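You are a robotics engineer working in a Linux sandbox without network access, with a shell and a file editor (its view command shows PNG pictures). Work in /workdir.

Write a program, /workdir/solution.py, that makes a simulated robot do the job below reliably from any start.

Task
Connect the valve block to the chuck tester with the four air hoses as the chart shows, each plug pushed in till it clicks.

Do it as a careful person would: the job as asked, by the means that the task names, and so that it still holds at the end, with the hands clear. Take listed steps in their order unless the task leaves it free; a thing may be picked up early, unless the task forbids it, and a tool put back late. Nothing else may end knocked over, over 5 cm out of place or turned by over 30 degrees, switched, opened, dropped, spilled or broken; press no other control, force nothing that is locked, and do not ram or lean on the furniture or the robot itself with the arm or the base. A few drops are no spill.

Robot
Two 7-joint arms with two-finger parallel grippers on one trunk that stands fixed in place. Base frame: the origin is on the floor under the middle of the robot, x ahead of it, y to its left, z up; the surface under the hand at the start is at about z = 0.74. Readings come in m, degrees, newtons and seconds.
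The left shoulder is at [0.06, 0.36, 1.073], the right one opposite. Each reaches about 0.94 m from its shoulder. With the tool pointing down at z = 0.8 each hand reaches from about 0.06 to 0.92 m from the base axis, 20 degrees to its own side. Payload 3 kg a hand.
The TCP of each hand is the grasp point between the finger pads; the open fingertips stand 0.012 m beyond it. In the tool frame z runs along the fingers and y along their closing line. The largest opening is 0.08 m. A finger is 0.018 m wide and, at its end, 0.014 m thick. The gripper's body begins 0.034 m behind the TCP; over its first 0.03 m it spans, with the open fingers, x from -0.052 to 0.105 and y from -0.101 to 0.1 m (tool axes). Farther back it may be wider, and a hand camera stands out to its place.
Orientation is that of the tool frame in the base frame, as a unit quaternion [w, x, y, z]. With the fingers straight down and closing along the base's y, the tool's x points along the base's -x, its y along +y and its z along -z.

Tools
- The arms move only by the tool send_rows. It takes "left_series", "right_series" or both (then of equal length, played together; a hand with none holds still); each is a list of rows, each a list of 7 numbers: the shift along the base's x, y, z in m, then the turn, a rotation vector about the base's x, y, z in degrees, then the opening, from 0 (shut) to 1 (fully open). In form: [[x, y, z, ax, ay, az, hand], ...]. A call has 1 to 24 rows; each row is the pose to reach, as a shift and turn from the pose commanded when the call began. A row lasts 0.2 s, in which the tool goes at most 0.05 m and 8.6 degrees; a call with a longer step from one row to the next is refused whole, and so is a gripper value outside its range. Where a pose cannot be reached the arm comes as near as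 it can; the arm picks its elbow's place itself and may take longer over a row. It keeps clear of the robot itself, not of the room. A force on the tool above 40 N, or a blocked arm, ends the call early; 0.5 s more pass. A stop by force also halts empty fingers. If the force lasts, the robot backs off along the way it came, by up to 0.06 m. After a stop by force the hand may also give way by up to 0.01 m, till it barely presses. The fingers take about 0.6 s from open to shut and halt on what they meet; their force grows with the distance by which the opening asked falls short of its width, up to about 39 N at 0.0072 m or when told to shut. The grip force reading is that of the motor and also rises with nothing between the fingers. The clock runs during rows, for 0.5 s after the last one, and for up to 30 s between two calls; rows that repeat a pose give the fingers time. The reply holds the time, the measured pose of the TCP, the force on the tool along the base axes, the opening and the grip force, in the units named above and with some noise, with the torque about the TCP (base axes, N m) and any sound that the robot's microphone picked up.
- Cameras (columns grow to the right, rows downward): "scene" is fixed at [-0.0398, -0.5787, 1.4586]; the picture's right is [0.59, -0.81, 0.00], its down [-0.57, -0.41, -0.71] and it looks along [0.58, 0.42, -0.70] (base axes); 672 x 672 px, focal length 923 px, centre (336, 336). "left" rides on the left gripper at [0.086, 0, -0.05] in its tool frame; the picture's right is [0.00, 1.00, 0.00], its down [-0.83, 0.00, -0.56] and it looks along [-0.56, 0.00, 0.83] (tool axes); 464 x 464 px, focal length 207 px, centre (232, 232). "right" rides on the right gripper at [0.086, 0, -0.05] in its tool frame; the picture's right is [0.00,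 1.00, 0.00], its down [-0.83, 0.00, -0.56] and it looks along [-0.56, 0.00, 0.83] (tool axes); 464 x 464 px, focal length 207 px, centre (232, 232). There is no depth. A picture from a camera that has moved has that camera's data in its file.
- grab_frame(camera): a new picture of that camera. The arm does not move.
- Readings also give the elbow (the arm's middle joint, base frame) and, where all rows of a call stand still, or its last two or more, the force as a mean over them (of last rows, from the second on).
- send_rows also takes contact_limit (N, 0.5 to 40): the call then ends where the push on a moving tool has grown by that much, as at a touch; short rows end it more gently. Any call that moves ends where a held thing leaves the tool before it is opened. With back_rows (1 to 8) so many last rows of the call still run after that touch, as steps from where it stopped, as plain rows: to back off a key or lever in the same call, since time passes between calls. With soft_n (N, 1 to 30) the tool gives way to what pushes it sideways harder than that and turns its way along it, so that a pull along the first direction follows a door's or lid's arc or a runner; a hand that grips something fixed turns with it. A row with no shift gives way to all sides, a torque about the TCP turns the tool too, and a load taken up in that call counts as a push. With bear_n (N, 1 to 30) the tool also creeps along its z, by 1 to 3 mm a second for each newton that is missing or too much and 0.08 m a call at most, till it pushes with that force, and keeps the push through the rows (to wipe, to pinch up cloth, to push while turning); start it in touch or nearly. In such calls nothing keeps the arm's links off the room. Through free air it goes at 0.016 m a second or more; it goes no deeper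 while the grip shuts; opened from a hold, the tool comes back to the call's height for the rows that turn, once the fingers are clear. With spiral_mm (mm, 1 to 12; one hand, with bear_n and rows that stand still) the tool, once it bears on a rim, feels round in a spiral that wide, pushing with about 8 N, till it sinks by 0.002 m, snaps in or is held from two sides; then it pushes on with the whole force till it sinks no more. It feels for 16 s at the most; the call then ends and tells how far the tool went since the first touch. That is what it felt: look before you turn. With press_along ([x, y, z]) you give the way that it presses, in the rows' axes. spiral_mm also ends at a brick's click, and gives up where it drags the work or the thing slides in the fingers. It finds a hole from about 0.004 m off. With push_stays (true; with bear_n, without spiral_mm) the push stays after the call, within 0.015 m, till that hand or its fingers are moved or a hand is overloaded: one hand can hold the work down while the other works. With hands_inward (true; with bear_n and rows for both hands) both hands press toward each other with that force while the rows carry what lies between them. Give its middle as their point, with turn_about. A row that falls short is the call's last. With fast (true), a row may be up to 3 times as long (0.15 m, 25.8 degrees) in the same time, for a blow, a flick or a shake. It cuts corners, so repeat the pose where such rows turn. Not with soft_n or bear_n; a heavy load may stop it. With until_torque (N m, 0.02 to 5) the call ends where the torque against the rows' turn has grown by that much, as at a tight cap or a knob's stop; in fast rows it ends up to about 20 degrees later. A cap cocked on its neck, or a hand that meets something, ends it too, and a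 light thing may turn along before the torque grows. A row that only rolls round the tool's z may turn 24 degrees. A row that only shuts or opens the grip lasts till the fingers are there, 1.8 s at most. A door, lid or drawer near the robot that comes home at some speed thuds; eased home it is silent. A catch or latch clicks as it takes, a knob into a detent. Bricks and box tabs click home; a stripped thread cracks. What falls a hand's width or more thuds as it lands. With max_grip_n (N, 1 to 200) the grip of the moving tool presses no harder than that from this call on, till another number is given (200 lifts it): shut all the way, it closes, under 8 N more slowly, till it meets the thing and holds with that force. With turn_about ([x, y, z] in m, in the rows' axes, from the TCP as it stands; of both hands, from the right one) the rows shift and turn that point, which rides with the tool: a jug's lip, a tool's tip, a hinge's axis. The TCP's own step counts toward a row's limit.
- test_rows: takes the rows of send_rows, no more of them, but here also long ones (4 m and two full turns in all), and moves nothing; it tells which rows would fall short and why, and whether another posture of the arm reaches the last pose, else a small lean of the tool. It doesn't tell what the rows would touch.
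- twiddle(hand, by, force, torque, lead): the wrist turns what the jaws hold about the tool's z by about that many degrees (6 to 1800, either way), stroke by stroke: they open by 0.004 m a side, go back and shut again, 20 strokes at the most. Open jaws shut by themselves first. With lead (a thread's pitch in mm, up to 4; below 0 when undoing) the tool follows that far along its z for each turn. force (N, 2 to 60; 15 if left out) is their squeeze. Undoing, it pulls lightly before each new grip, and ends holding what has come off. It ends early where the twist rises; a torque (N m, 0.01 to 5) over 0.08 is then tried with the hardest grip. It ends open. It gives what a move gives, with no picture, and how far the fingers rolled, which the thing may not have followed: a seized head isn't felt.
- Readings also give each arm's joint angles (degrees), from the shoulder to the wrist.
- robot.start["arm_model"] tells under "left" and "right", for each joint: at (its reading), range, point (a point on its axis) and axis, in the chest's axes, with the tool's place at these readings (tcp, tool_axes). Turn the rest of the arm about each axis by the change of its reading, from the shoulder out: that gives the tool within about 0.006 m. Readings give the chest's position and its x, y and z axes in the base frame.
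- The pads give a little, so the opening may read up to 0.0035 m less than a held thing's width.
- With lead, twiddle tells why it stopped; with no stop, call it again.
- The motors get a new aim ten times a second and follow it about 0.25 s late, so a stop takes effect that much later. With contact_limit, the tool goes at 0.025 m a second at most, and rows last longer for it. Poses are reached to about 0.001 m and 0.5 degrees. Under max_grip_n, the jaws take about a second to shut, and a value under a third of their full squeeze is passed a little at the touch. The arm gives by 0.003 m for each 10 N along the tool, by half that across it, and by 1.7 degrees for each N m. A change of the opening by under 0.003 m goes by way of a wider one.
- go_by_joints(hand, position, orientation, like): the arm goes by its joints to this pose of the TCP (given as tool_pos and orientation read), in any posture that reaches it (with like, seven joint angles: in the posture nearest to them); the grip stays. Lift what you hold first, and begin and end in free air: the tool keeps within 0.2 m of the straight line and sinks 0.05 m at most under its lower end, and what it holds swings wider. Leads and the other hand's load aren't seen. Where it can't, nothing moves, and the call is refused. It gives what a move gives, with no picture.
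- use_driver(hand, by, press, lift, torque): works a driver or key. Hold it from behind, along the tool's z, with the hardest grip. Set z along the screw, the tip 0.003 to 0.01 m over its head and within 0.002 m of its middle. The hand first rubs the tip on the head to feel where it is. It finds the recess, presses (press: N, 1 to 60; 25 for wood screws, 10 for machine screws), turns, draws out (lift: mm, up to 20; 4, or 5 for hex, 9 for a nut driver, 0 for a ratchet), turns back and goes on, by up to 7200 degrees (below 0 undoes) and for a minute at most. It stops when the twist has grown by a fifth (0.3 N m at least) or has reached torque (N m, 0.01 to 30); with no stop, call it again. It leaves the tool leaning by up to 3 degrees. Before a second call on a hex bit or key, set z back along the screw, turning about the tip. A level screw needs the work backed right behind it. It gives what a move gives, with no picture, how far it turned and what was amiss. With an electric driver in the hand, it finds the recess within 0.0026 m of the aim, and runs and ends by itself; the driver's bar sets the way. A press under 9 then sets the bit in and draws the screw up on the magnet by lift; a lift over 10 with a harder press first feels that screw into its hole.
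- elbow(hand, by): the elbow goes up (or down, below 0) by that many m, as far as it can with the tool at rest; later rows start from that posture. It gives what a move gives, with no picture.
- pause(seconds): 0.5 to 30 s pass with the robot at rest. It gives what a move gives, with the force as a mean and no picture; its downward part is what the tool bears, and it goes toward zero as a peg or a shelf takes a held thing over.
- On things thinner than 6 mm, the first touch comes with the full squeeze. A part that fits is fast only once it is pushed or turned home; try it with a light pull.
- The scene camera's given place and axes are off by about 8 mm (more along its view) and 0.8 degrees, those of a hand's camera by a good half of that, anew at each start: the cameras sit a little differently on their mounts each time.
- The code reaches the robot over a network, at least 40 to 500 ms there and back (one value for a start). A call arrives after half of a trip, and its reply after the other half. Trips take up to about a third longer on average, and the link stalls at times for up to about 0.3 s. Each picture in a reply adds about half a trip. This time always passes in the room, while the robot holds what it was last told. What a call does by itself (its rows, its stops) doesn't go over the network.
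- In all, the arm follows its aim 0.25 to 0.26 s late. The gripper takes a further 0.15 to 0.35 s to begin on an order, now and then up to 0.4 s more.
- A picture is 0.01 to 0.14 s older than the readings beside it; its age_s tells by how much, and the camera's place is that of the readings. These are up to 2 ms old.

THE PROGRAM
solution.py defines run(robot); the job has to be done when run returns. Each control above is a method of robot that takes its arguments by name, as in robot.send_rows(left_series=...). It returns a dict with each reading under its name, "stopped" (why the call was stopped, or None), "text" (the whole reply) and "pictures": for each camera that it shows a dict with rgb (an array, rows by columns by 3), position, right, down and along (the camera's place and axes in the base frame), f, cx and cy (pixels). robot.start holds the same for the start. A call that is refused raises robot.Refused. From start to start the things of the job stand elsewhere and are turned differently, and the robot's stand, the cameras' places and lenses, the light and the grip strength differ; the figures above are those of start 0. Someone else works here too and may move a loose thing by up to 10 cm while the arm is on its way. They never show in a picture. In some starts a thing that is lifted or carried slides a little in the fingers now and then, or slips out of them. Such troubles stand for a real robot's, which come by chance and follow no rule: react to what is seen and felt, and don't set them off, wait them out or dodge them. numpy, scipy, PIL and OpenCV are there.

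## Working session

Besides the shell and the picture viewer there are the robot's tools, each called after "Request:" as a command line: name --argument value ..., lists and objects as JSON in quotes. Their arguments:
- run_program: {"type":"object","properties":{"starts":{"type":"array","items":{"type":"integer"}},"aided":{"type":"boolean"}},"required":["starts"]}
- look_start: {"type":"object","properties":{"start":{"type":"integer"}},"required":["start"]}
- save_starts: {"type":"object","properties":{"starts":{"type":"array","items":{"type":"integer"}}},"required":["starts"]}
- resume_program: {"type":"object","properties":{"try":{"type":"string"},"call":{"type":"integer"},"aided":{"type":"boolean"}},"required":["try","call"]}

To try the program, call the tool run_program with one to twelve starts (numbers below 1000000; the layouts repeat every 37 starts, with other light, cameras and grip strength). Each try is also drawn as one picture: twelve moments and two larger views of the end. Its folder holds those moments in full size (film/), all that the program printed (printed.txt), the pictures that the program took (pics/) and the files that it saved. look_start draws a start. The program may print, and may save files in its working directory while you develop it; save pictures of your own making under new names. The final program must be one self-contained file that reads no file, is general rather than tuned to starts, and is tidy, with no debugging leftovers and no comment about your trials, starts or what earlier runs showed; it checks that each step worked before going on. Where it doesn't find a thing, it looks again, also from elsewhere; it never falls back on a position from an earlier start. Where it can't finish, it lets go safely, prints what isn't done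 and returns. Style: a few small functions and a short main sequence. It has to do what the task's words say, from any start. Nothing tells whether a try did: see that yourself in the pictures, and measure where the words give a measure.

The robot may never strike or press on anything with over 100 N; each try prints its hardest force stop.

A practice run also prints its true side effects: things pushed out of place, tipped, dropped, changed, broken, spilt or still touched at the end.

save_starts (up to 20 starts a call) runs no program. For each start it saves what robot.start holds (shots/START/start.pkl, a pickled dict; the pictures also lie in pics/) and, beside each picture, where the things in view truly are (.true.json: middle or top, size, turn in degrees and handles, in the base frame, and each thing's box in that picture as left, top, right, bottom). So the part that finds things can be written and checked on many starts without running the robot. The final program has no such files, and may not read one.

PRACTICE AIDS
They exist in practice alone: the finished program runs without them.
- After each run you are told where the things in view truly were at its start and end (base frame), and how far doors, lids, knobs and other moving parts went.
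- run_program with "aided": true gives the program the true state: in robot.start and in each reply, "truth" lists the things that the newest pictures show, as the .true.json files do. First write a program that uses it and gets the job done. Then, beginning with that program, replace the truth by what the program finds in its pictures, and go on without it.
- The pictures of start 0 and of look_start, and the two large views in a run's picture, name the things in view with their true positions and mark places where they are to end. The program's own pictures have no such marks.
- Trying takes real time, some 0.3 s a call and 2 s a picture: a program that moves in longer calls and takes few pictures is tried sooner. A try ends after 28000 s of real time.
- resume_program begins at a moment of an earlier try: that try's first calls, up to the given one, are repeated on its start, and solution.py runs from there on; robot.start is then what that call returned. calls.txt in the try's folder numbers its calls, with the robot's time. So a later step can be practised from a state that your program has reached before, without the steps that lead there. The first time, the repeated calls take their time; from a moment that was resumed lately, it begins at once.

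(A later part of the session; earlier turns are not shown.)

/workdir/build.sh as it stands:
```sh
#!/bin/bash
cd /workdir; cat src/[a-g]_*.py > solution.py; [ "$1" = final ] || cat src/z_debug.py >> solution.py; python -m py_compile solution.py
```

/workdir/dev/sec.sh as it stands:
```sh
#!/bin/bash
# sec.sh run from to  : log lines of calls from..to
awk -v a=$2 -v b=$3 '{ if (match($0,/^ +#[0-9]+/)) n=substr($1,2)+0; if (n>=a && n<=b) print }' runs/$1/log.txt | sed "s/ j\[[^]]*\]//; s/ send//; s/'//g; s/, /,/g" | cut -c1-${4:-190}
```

Request:
run_program --starts '[1,2,3,5]'

```text
start 1: the program ran to its end; ended at 1161 s after 592 calls; force stops 12, the hardest at 58 N; side effects: at green hose b is still touched; at red hose is still touched; at blue hose is still touched; at green hose is still touched; at red hose b does not stay where it was left; picture: runs/025_start1/film.png
truly, at the start (base frame, m): red air hose middle [0.542, 0.041, 0.744]; red hose plug middle [0.52, 0.286, 0.748], turned -162.0 degrees; red hose plug middle [0.564, -0.203, 0.748], turned -158.0 degrees; blue air hose middle [0.326, -0.037, 0.744]; blue hose plug middle [0.297, 0.207, 0.748], turned -160.0 degrees; blue hose plug middle [0.355, -0.28, 0.748], turned -163.0 degrees; yellow air hose middle [0.485, 0.017, 0.744]; yellow hose plug middle [0.451, 0.26, 0.748], turned -153.0 degrees; yellow hose plug middle [0.518, -0.227, 0.748], turned -154.0 degrees; green air hose middle [0.378, 0.094, 0.744]; green hose plug middle [0.354, 0.339, 0.748], turned -162.0 degrees; green hose plug middle [0.401, -0.15, 0.748], turned -162.0 degrees; hose chart middle [0.812, 0.025, 0.873], turned -86.0 degrees
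truly, at the end (base frame, m): red air hose middle [0.494, 0.007, 0.838]; red hose plug middle [0.559, 0.208, 0.786], turned -86.0 degrees; red hose plug middle [0.496, -0.135, 0.806], turned -116.0 degrees; blue air hose middle [0.494, -0.02, 0.838]; blue hose plug middle [0.559, 0.168, 0.786], turned -89.0 degrees; blue hose plug middle [0.557, -0.131, 0.788], turned -82.0 degrees; yellow air hose middle [0.498, 0.006, 0.809]; yellow hose plug middle [0.56, 0.13, 0.785], turned 96.0 degrees; yellow hose plug middle [0.56, -0.01, 0.785], turned 90.0 degrees; green air hose middle [0.538, 0.004, 0.893]; green hose plug middle [0.56, 0.09, 0.785], turned -117.0 degrees; green hose plug middle [0.456, -0.137, 0.86], turned -116.0 degrees; brass height sleeve middle [0.49, -0.46, 0.794], turned -90.0 degrees; round anvil middle [0.37, -0.46, 0.757], turned -90.0 degrees; anvil holder middle [0.37, -0.46, 0.747], turned -90.0 degrees; hose chart middle [0.812, 0.025, 0.873], turned -86.0 degrees
Giving up: the right hand did not get clear.
Not plugged in: green in SEAT.
~rL J ~rR J ~rR J rL <pull> yL+15 gL <noclick> REgL bL <drop> !check_hold@168 J ~bL J yR+5 rR ~bL J ~bL J gR <drop> !check_hold@265 ~gR F@277 J REyR bR ~bL J rL ~bL J rL+5 bL (22:17,1) F@503 gR-50 !pick_up@531 gR-25 (22:2,2) (22:7,-4) (22:5,-3) (30:3,2) !push_in@575 F@578 F@581 F@583 F@584 J F@585 F@586 J F@587 F@588 J F@589 F@590

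start 2: the program ran to its end; ended at 1377 s after 709 calls; force stops 4, the hardest at 63 N; side effects: none; picture: runs/025_start2/film.png
truly, at the start (base frame, m): red air hose middle [0.472, -0.095, 0.745]; red hose plug middle [0.415, 0.144, 0.748], turned -174.0 degrees; red hose plug middle [0.537, -0.331, 0.748], turned -2.0 degrees; blue air hose middle [0.317, -0.096, 0.744]; blue hose plug middle [0.304, 0.15, 0.748], turned -164.0 degrees; blue hose plug middle [0.33, -0.341, 0.748], turned -167.0 degrees; yellow air hose middle [0.491, -0.115, 0.744]; yellow hose plug middle [0.52, 0.127, 0.748], turned -169.0 degrees; yellow hose plug middle [0.455, -0.356, 0.748], turned 176.0 degrees; green air hose middle [0.343, -0.013, 0.744]; green hose plug middle [0.345, 0.233, 0.748], turned -169.0 degrees; green hose plug middle [0.34, -0.258, 0.748], turned -168.0 degrees; hose chart middle [0.794, -0.123, 0.873], turned -88.0 degrees; brass height sleeve middle [0.49, -0.56, 0.794], turned -90.0 degrees; anvil holder middle [0.37, -0.56, 0.747], turned -90.0 degrees
truly, at the end (base frame, m): red air hose middle [0.464, -0.057, 0.767]; red hose plug middle [0.56, 0.11, 0.785], turned -87.0 degrees; red hose plug middle [0.56, -0.19, 0.784], turned -94.0 degrees; blue air hose middle [0.473, -0.094, 0.783]; blue hose plug middle [0.559, 0.07, 0.785], turned -90.0 degrees; blue hose plug middle [0.56, -0.23, 0.785], turned -90.0 degrees; yellow air hose middle [0.401, -0.053, 0.754]; yellow hose plug middle [0.56, 0.03, 0.785], turned -1.0 degrees; yellow hose plug middle [0.482, -0.177, 0.749], turned -18.0 degrees; green air hose middle [0.436, -0.1, 0.771]; green hose plug middle [0.56, -0.01, 0.785], turned -25.0 degrees;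 green hose plug middle [0.56, -0.15, 0.785], turned 105.0 degrees; brass height sleeve middle [0.49, -0.56, 0.794], turned -90.0 degrees; round anvil middle [0.37, -0.56, 0.757], turned -90.0 degrees; anvil holder middle [0.37, -0.56, 0.747], turned -90.0 degrees; hose chart middle [0.794, -0.123, 0.873], turned -88.0 degrees
Not plugged in: yellow in BLOW.
~yL J ~rR J rR+60 (22:27,-0) (30:8,13) !push_in@82 rR+15 (22:14,1) yL-5 <noclick> REyL yR <drop> !check_hold@165 yR+5 !pick_up@181 rL-10 gL bL <drop> !check_hold@241 ~bL J ~bL J bL (22:12,0) bR gR ~yR J ~yR F@348 F@349 J F@350 J rR-10 !pick_up@383 REbR rR-15 (22:14,1) (30:0,1) F@424 yR-10 !pick_up@457 REbR yR !pick_up@517 yR !pick_up@545 yR !pick_up@573 yR !pick_up@601 yR !pick_up@629 yR !pick_up@657 yR !pick_up@685

start 3: the program ran to its end; ended at 739 s after 411 calls; force stops 0; side effects: none; picture: runs/025_start3/film.png
truly, at the start (base frame, m): red air hose middle [0.426, -0.01, 0.744]; red hose plug middle [0.415, 0.236, 0.748], turned -167.0 degrees; red hose plug middle [0.436, -0.255, 0.748], turned -168.0 degrees; blue air hose middle [0.352, -0.136, 0.744]; blue hose plug middle [0.336, 0.109, 0.748], turned 170.0 degrees; blue hose plug middle [0.372, -0.381, 0.748], turned 176.0 degrees; yellow air hose middle [0.553, -0.12, 0.744]; yellow hose plug middle [0.52, 0.123, 0.748], turned -153.0 degrees; yellow hose plug middle [0.586, -0.364, 0.748], turned -154.0 degrees; green air hose middle [0.382, -0.049, 0.744]; green hose plug middle [0.372, 0.196, 0.748], turned -173.0 degrees; green hose plug middle [0.426, -0.288, 0.748], turned -162.0 degrees; brass height sleeve middle [0.49, -0.56, 0.794], turned -90.0 degrees; hose chart middle [0.803, -0.06, 0.873], turned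 -91.0 degrees
truly, at the end (base frame, m): red air hose middle [0.461, -0.059, 0.762]; red hose plug middle [0.56, 0.109, 0.785], turned 6.0 degrees; red hose plug middle [0.56, -0.19, 0.785], turned 101.0 degrees; blue air hose middle [0.453, -0.082, 0.773]; blue hose plug middle [0.56, 0.07, 0.785], turned -130.0 degrees; blue hose plug middle [0.56, -0.23, 0.785], turned 91.0 degrees; yellow air hose middle [0.449, -0.064, 0.767]; yellow hose plug middle [0.56, 0.03, 0.785], turned -87.0 degrees; yellow hose plug middle [0.56, -0.11, 0.785], turned 90.0 degrees; green air hose middle [0.452, -0.103, 0.762]; green hose plug middle [0.56, -0.01, 0.785], turned 67.0 degrees; green hose plug middle [0.56, -0.15, 0.785], turned 173.0 degrees; brass height sleeve middle [0.49, -0.56, 0.794], turned -90.0 degrees; round anvil middle [0.37, -0.56, 0.757], turned -90.0 degrees; anvil holder middle [0.37, -0.56, 0.747], turned -90.0 degrees
All eight plugs have clicked in and are seen home.
~yL J ~yR yR <pull> yL rL+5 <noclick> RErL rR+50 <drop> !check_hold@157 ~rR J gL REyL rR REyR gR <drop> !check_hold@258 ~gR J gR+30 (22:28,-0) (30:0,-1) !push_in@303 gR !check_hold@323 gR (22:13,1) rR bR J bL

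start 5: the program ran to its end; ended at 1175 s after 670 calls; force stops 0; side effects: none; picture: runs/025_start5/film.png
truly, at the start (base frame, m): red air hose middle [0.517, -0.207, 0.745]; red hose plug middle [0.603, 0.016, 0.748], turned -128.0 degrees; red hose plug middle [0.512, -0.448, 0.748], turned 161.0 degrees; blue air hose middle [0.384, -0.15, 0.745]; blue hose plug middle [0.419, 0.091, 0.748], turned -110.0 degrees; blue hose plug middle [0.383, -0.396, 0.748], turned 86.0 degrees; yellow air hose middle [0.577, -0.186, 0.744]; yellow hose plug middle [0.522, 0.053, 0.748], turned -138.0 degrees; yellow hose plug middle [0.632, -0.425, 0.748], turned -144.0 degrees; green air hose middle [0.396, -0.082, 0.744]; green hose plug middle [0.359, 0.16, 0.748], turned -169.0 degrees; green hose plug middle [0.432, -0.325, 0.748], turned -170.0 degrees; brass height sleeve middle [0.54, -0.61, 0.794], turned -90.0 degrees; round anvil middle [0.42, -0.61, 0.757], turned -90.0 degrees; anvil holder middle [0.42, -0.61, 0.747], turned -90.0 degrees
truly, at the end (base frame, m): red air hose middle [0.5, -0.09, 0.769]; red hose plug middle [0.61, 0.06, 0.785], turned -88.0 degrees; red hose plug middle [0.61, -0.239, 0.785], turned -137.0 degrees; blue air hose middle [0.503, -0.135, 0.776]; blue hose plug middle [0.61, 0.02, 0.785], turned 70.0 degrees; blue hose plug middle [0.61, -0.28, 0.785], turned 138.0 degrees; yellow air hose middle [0.49, -0.078, 0.768]; yellow hose plug middle [0.61, -0.02, 0.785], turned -90.0 degrees; yellow hose plug middle [0.61, -0.16, 0.785], turned -83.0 degrees; green air hose middle [0.389, -0.116, 0.75]; green hose plug middle [0.218, -0.061, 0.623], turned 9.0 degrees; green hose plug middle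 [0.608, -0.199, 0.785], turned 135.0 degrees; brass height sleeve middle [0.54, -0.61, 0.794], turned -90.0 degrees; round anvil middle [0.42, -0.61, 0.757], turned -90.0 degrees; anvil holder middle [0.42, -0.61, 0.747], turned -90.0 degrees; hose chart middle [0.798, -0.192, 0.873], turned -90.0 degrees
Not plugged in: green in 4.
~yL ~rL ~yR gR <pull> rR+5 rL <noclick> RErL yL <drop> !check_hold@163 yR ~yL bR rL+40 !pick_up@228 rL+30 !pick_up@243 rL+45 !pick_up@258 rL <drop> !check_hold@277 yL ~rL ~rL bL-25 (22:4,-3) (22:22,2) (30:0,-1) !push_in@339 bL gL !pick_up@380 gL !pick_up@394 gL !pick_up@408 gL !pick_up@422 gL !pick_up@436 gL !pick_up@450 gL !pick_up@464 gL !pick_up@478 gL !pick_up@492 gL !pick_up@506 gL !pick_up@520 gL !pick_up@534 ~rL ~rL yL-30 rL
```

```bash
cd /workdir && ./build.sh && cat dev/show.py; grep -A1 "^overlook" runs/025_start5/log.txt | grep -v "^--" | paste - - | cut -c1-200 | sed -n 1,40p
```

```text
import sys,pickle; sys.path.insert(0,'dev'); sys.path.insert(0,'.')
import geo,os,numpy as np,cv2
src=''.join(open(f).read() for f in sorted(__import__('glob').glob('src/[a-g]_*.py')))
exec(src)
def load(d):
    L=pickle.load(open(d+'/log.pkl','rb'))
    for e in L: e['pic']['rgb']=cv2.imdecode(e['pic']['rgb'],cv2.IMREAD_UNCHANGED); e['view']=View(e['pic'],e['mount'])
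    return L
def maps(L,step=0.0015):
    O=[e for e in L if e['tag']=='overlook']; ims=[]
    for a,b in zip(O[::2],O[1::2]):
        st=Row(*a['info']['station'])
        im=np.hstack([e['view'].sample(e['view'].rgb,grid(st.at(-0.125,0.19*SIDE[e['arm']],-0.037),[-1,0,0],[0,-1,0],0.195,0.19,step)) for e in (a,b)])
        cv2.putText(im,f"@{a['n']}",(3,14),0,.5,(255,255,255)); ims.append(im)
    return ims
if __name__=='__main__':
    L=load(sys.argv[1]); what=sys.argv[2]
    lo,hi=(int(x) for x in sys.argv[3:5]) if len(sys.argv)>3 else (0,1e9)
    L=[e for e in L if lo<=e['n']<=hi]
    if what=='maps': geo.sheet(maps(L,0.0017),'v/a.png',cols=4)
    else:
        ims=[]
        for e in L:
            if e['tag'] in what.split(','):
                im=e['pic']['rgb'][120:400,92:372].copy(); cv2.putText(im,f"{e['tag']}@{e['n']}",(3,14),0,.5,(255,255,255)); ims.append(im)
        geo.sheet(ims,'v/a.png',cols=6)
overlook @42  	    rL[-22, 123]h55s0.78 rR[-108, -335]h277s0.93 bL[-204, 196]h69s0.93 bR[-236, -282]h269s0.95 yL[-98, 157]h100s0.93 yR[15, -314]h88s0.70 gL[-261, 266]h97s0.91 gR[-189, -210]h278s0.93
overlook @51  	    rL[-82, 143]h71s0.90 rR[-108, -335]h276s0.94 bL[-204, 196]h69s0.94 bR[-236, -282]h269s0.95 yL[-181, 150]h128s0.93 yR[9, -286]h285s0.76 gL[-261, 266]h97s0.92 gR[-188, -210]h278s0.94
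overlook @60  	    rL[-167, 146]h103s0.90 rR[-110, -331]h271s0.93 bL[-208, 196]h72s0.93 bR[-236, -282]h269s0.94 yL[-191, 151]h125s0.91 yR[7, -283]h282s0.73 gL[-261, 265]h98s0.91 gR[-188, -210]h278s0.9
overlook @70  	    rL[-167, 146]h103s0.89 rR[-202, -319]h244s0.95 bL[-207, 197]h72s0.93 bR[-237, -282]h269s0.96 yL[-190, 151]h126s0.91 yR[-172, -285]h241s0.94 gL[-261, 266]h97s0.91 gR[-189, -211]h277s
overlook @91  	    rL[-167, 146]h103s0.89 rR[-202, -318]h244s0.95 bL[-209, 198]h73s0.93 bR[-236, -280]h269s0.95 yL[-191, 151]h126s0.91 yR[-172, -285]h241s0.95 gL[-261, 268]h97s0.90
overlook @112  	    rL[-131, 237]h75s0.95 bL[-208, 198]h73s0.93 bR[-237, -280]h269s0.94 yL[-191, 151]h126s0.93 yR[-166, -286]h240s0.92 gL[-261, 268]h97s0.90
overlook @132  	    bL[-209, 198]h73s0.93 bR[-237, -280]h270s0.94 yL[-192, 151]h127s0.93 yR[-166, -286]h240s0.91 gL[-261, 268]h97s0.92 rL[-16, 170]h359.8647975841142s1.00
overlook @147  	    bL[-209, 198]h74s0.92 bR[-237, -280]h270s0.95 yL[-191, 151]h126s0.93 yR[-166, -286]h240s0.92 gL[-261, 268]h96s0.90
overlook @167  	    bL[-208, 197]h74s0.93 bR[-236, -281]h269s0.94 yL[-50, 126]h37s0.88 yR[-145, -308]h282s0.90 gL[-261, 268]h97s0.90
overlook @187  	   gap green 2.5
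overlook @196  	   gap red None
overlook @216  	   gap red None
overlook @231  	   gap red None
overlook @246  	   gap red None
overlook @261  	   gap red None
overlook @281  	   gap red None
overlook @301  	   gap red None
overlook @310  	   gap red None
overlook @319  	   gap red None
overlook @349  	   gap red None
overlook @369  	   gap red None
overlook @383  	   gap red None
overlook @397  	   gap red None
overlook @411  	   gap red None
overlook @425  	   gap red None
overlook @439  	   gap red None
overlook @453  	   gap red None
overlook @467  	   gap red None
overlook @481  	   gap red None
overlook @495  	   gap red None
overlook @509  	   gap red None
overlook @523  	   gap red None
overlook @537  	   gap red None
overlook @564  	   gap red None
overlook @573  	   gap red None
overlook @612  	   gap red None
overlook @650  	   #653 t1155.8 send l n3 pos[423.0, 228.9, 998.4] e[1.9, -1.5, -1.5] F[0.3, -0.4, 0.5] w0.0243 j[6, -18, 12, 147, 8, 60, 13]   
```

```bash
cd /workdir && python dev/show.py runs/025_start5 maps 130 400
```

```text
(no output)
```

View /workdir/v/a.png

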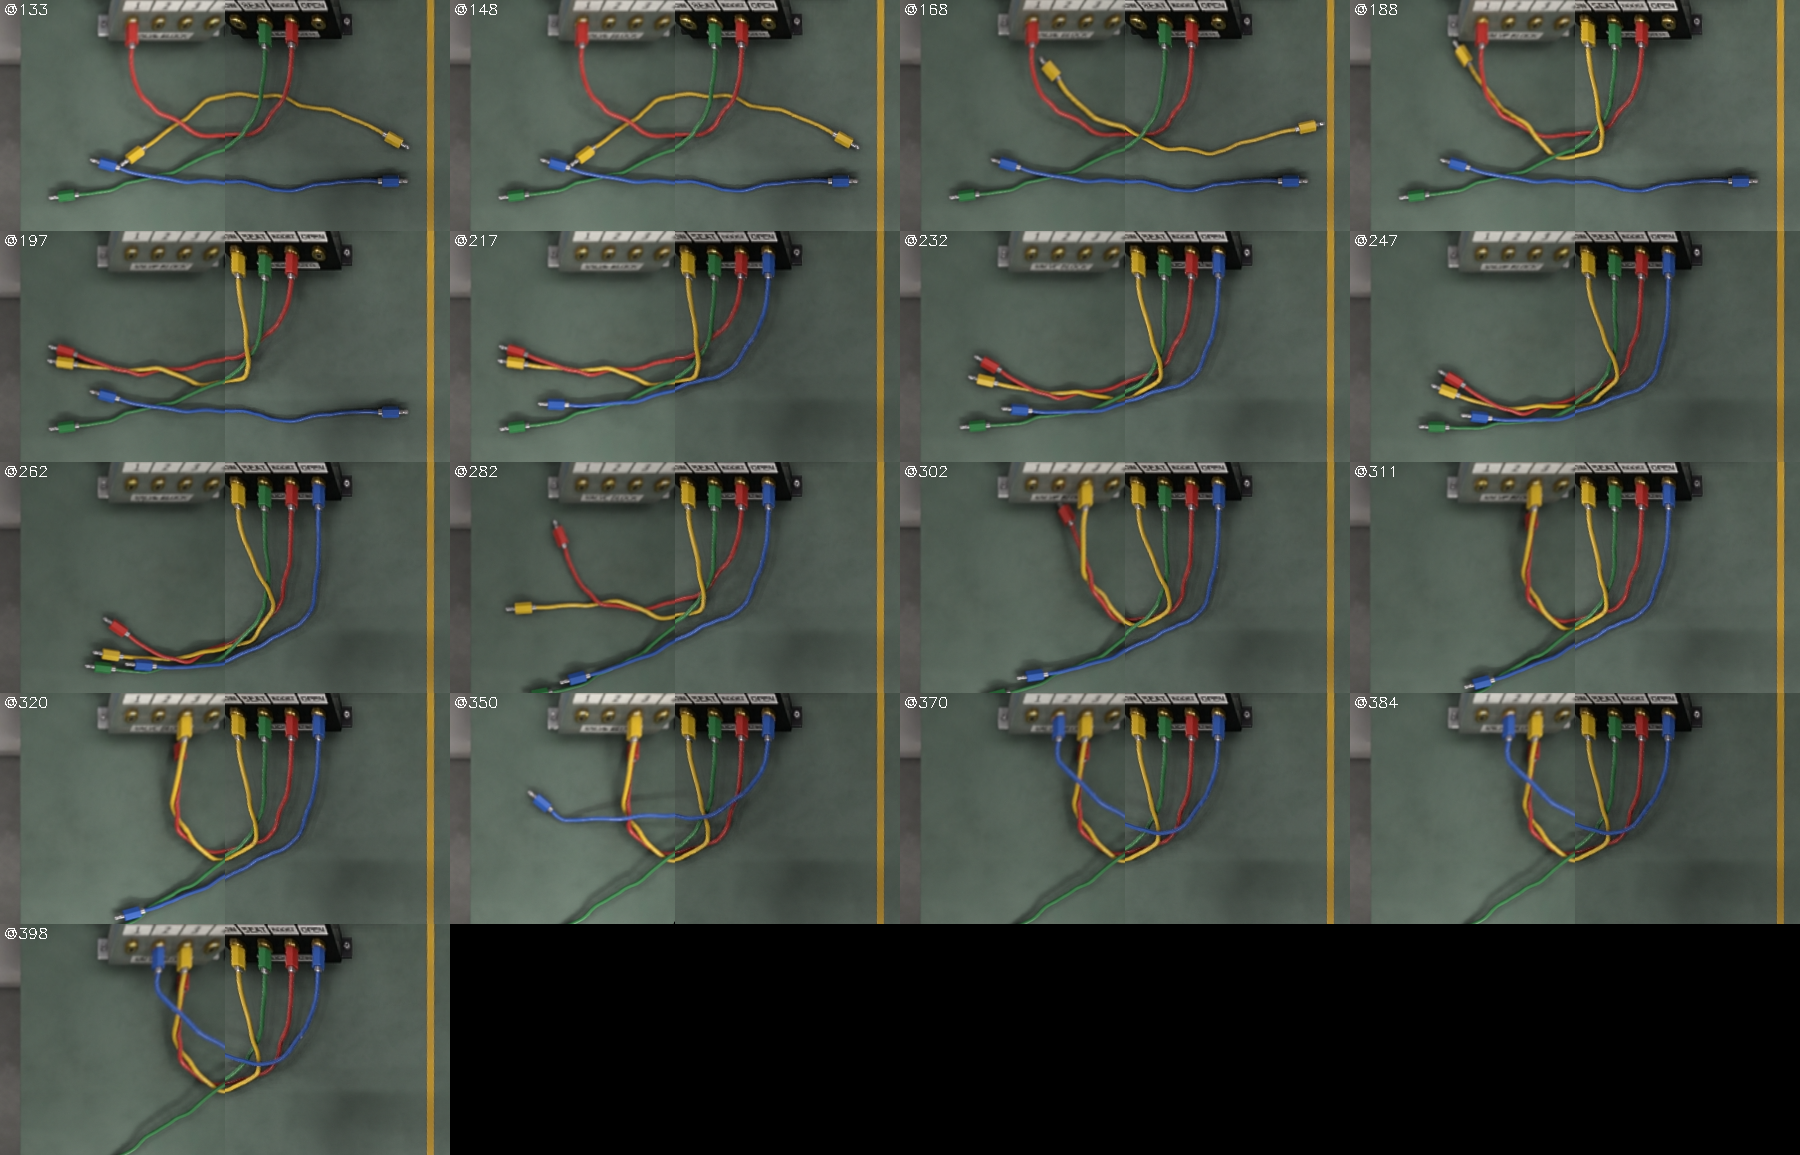

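```bash
cd /workdir && python dev/show.py runs/025_start2 maps 130 530; dev/sec.sh 025_start2 505 522 200 | grep -v "^   gap"
```

```text
   #505 t1034.6 r n4 pos[490.3,-221.7,999.0] e[0.3,-1.3,-0.7] F[-0.5,-0.1,-0.4] w0.024   
   #507 t1036.6 r n4 pos[440.3,-321.3,998.8] e[0.3,-0.9,-0.9] F[0.3,0.2,-0.2] w0.024   
   #508 t1041.0 l n4 pos[472.6,301.1,998.7] e[2.7,1.5,-1.0] F[0.1,-0.3,0.2] w0.0243   
   #510 t1043.1 l n4 pos[443.3,200.8,998.2] e[3.4,1.2,-1.5] F[0.1,0.1,-0.2] w0.0243   
   #511 t1044.6 r n4 pos[470.6,-420.7,998.0] e[0.6,-0.3,-1.7] F[-0.8,0.8,0.6] w0.024   
   #513 t1046.7 r n4 pos[440.2,-320.3,998.2] e[0.2,0.1,-1.5] F[-0.5,0.6,-1.3] w0.024   
    yR[-92,-119]h6s0.63
   effort (yellow,right) 7.02
connect @513 right yellow [-91.6,-119.4] h6 s0.63
pick_up @513 right yellow [-91.6,-119.4] h6 s0.63
   #514 t1050.6 r n14 pos[457.4,-248.7,923.4] e[0.6,-0.9,-1.9] F[0.6,-1.2,-0.4] w0.0799   
   #515 t1054.0 r n13 pos[472.7,-180.5,854.7] e[0.2,-0.1,-1.5] F[-0.3,0.8,0.1] w0.0799   
   #516 t1055.0 r n1 pos[473.0,-180.3,854.6] e[0.5,0.1,-1.6] F[0.7,-0.2,0.1] w0.0799   
!! pick_up: the plug is not to be had where it lay
!! connect: the plug is not to be had where it lay
   #518 t1057.4 r n3 pos[473.0,-180.3,854.6] e[0.5,0.1,-1.6] F[1.1,-0.1,0.0] w0.0799   
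   #519 t1058.4 r n1 pos[472.0,-180.7,859.1] e[0.9,-0.2,-0.9] F[-0.4,-0.5,0.0] w0.0799   
   #520 t1061.9 r n14 pos[455.6,-254.1,931.1] e[0.6,-1.0,-1.3] F[-0.3,0.1,-0.3] w0.0799   
   #521 t1065.3 r n13 pos[441.4,-320.7,998.8] e[1.4,-0.3,-0.9] F[-0.3,0.9,-0.5] w0.0799   
overlook @521  
```

View /workdir/v/a.png

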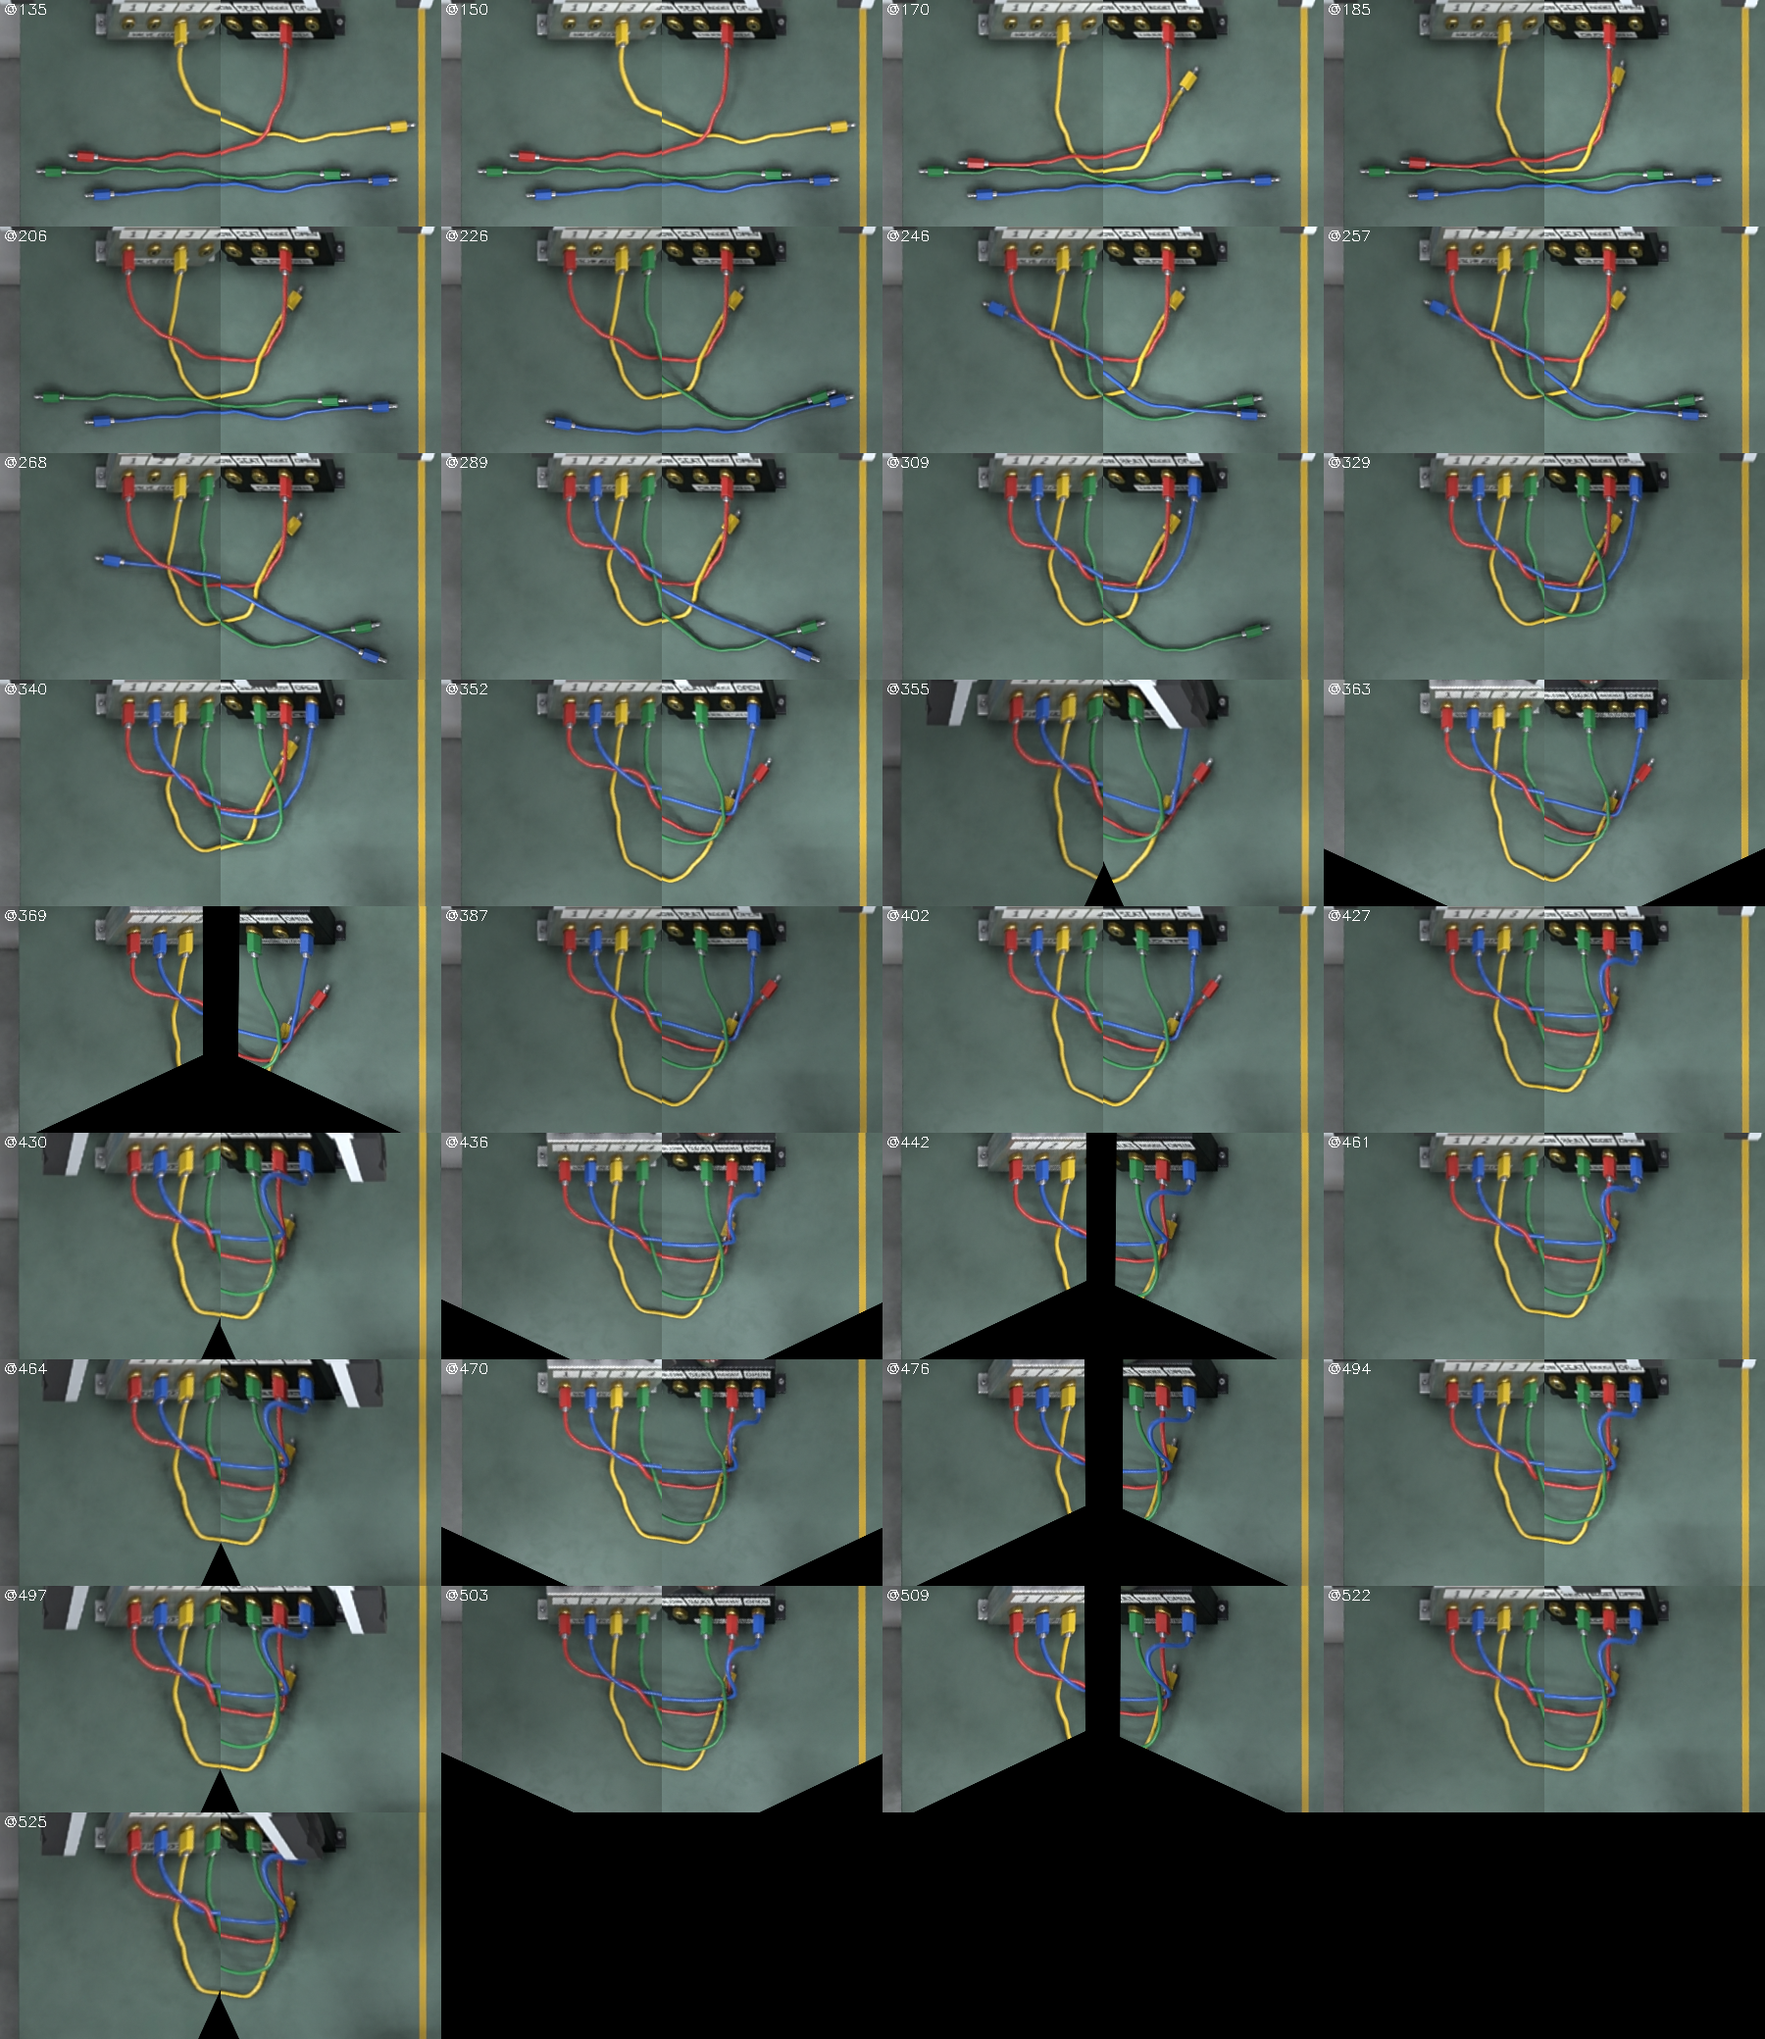

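```bash
cd /workdir && for f in runs/0{16,17,18,19,20,21,22,23,24}_*/log.txt; do grep -H -B3 "held thing left\|check_hold:" $f | grep -v "^--" | tail -n +1 | awk -v f=$f '/held thing left/ {print f, $2,$3,$4,$5,$6,$7,$8,$9,$10,$11,$12, "LEFT"} /check_hold:/ {print f, "CHECK"}' ; done 2>/dev/null | sed 's#runs/##; s#/log.txt##g' | cut -c1-130 | head -50
```

```text
018_start13 #297 t617.5 send r n3 pos[437.8, -329.0, 854.0] e[2.0, -1.5, -6.0] LEFT
018_start16 CHECK
018_start8 CHECK
019_start17 #159 t324.2 send r n1 pos[566.6, -188.9, 807.6] e[0.1, 1.6, 4.3] LEFT
019_start19 CHECK
019_start7 CHECK
023_start25 CHECK
023_start7 CHECK
024_start26 CHECK
024_start39 CHECK
024_start69 #212 t475.2 send l n12 pos[382.8, 160.0, 802.2] e[-75.5, 50.3, 2.5] LEFT
024_start70 CHECK
```

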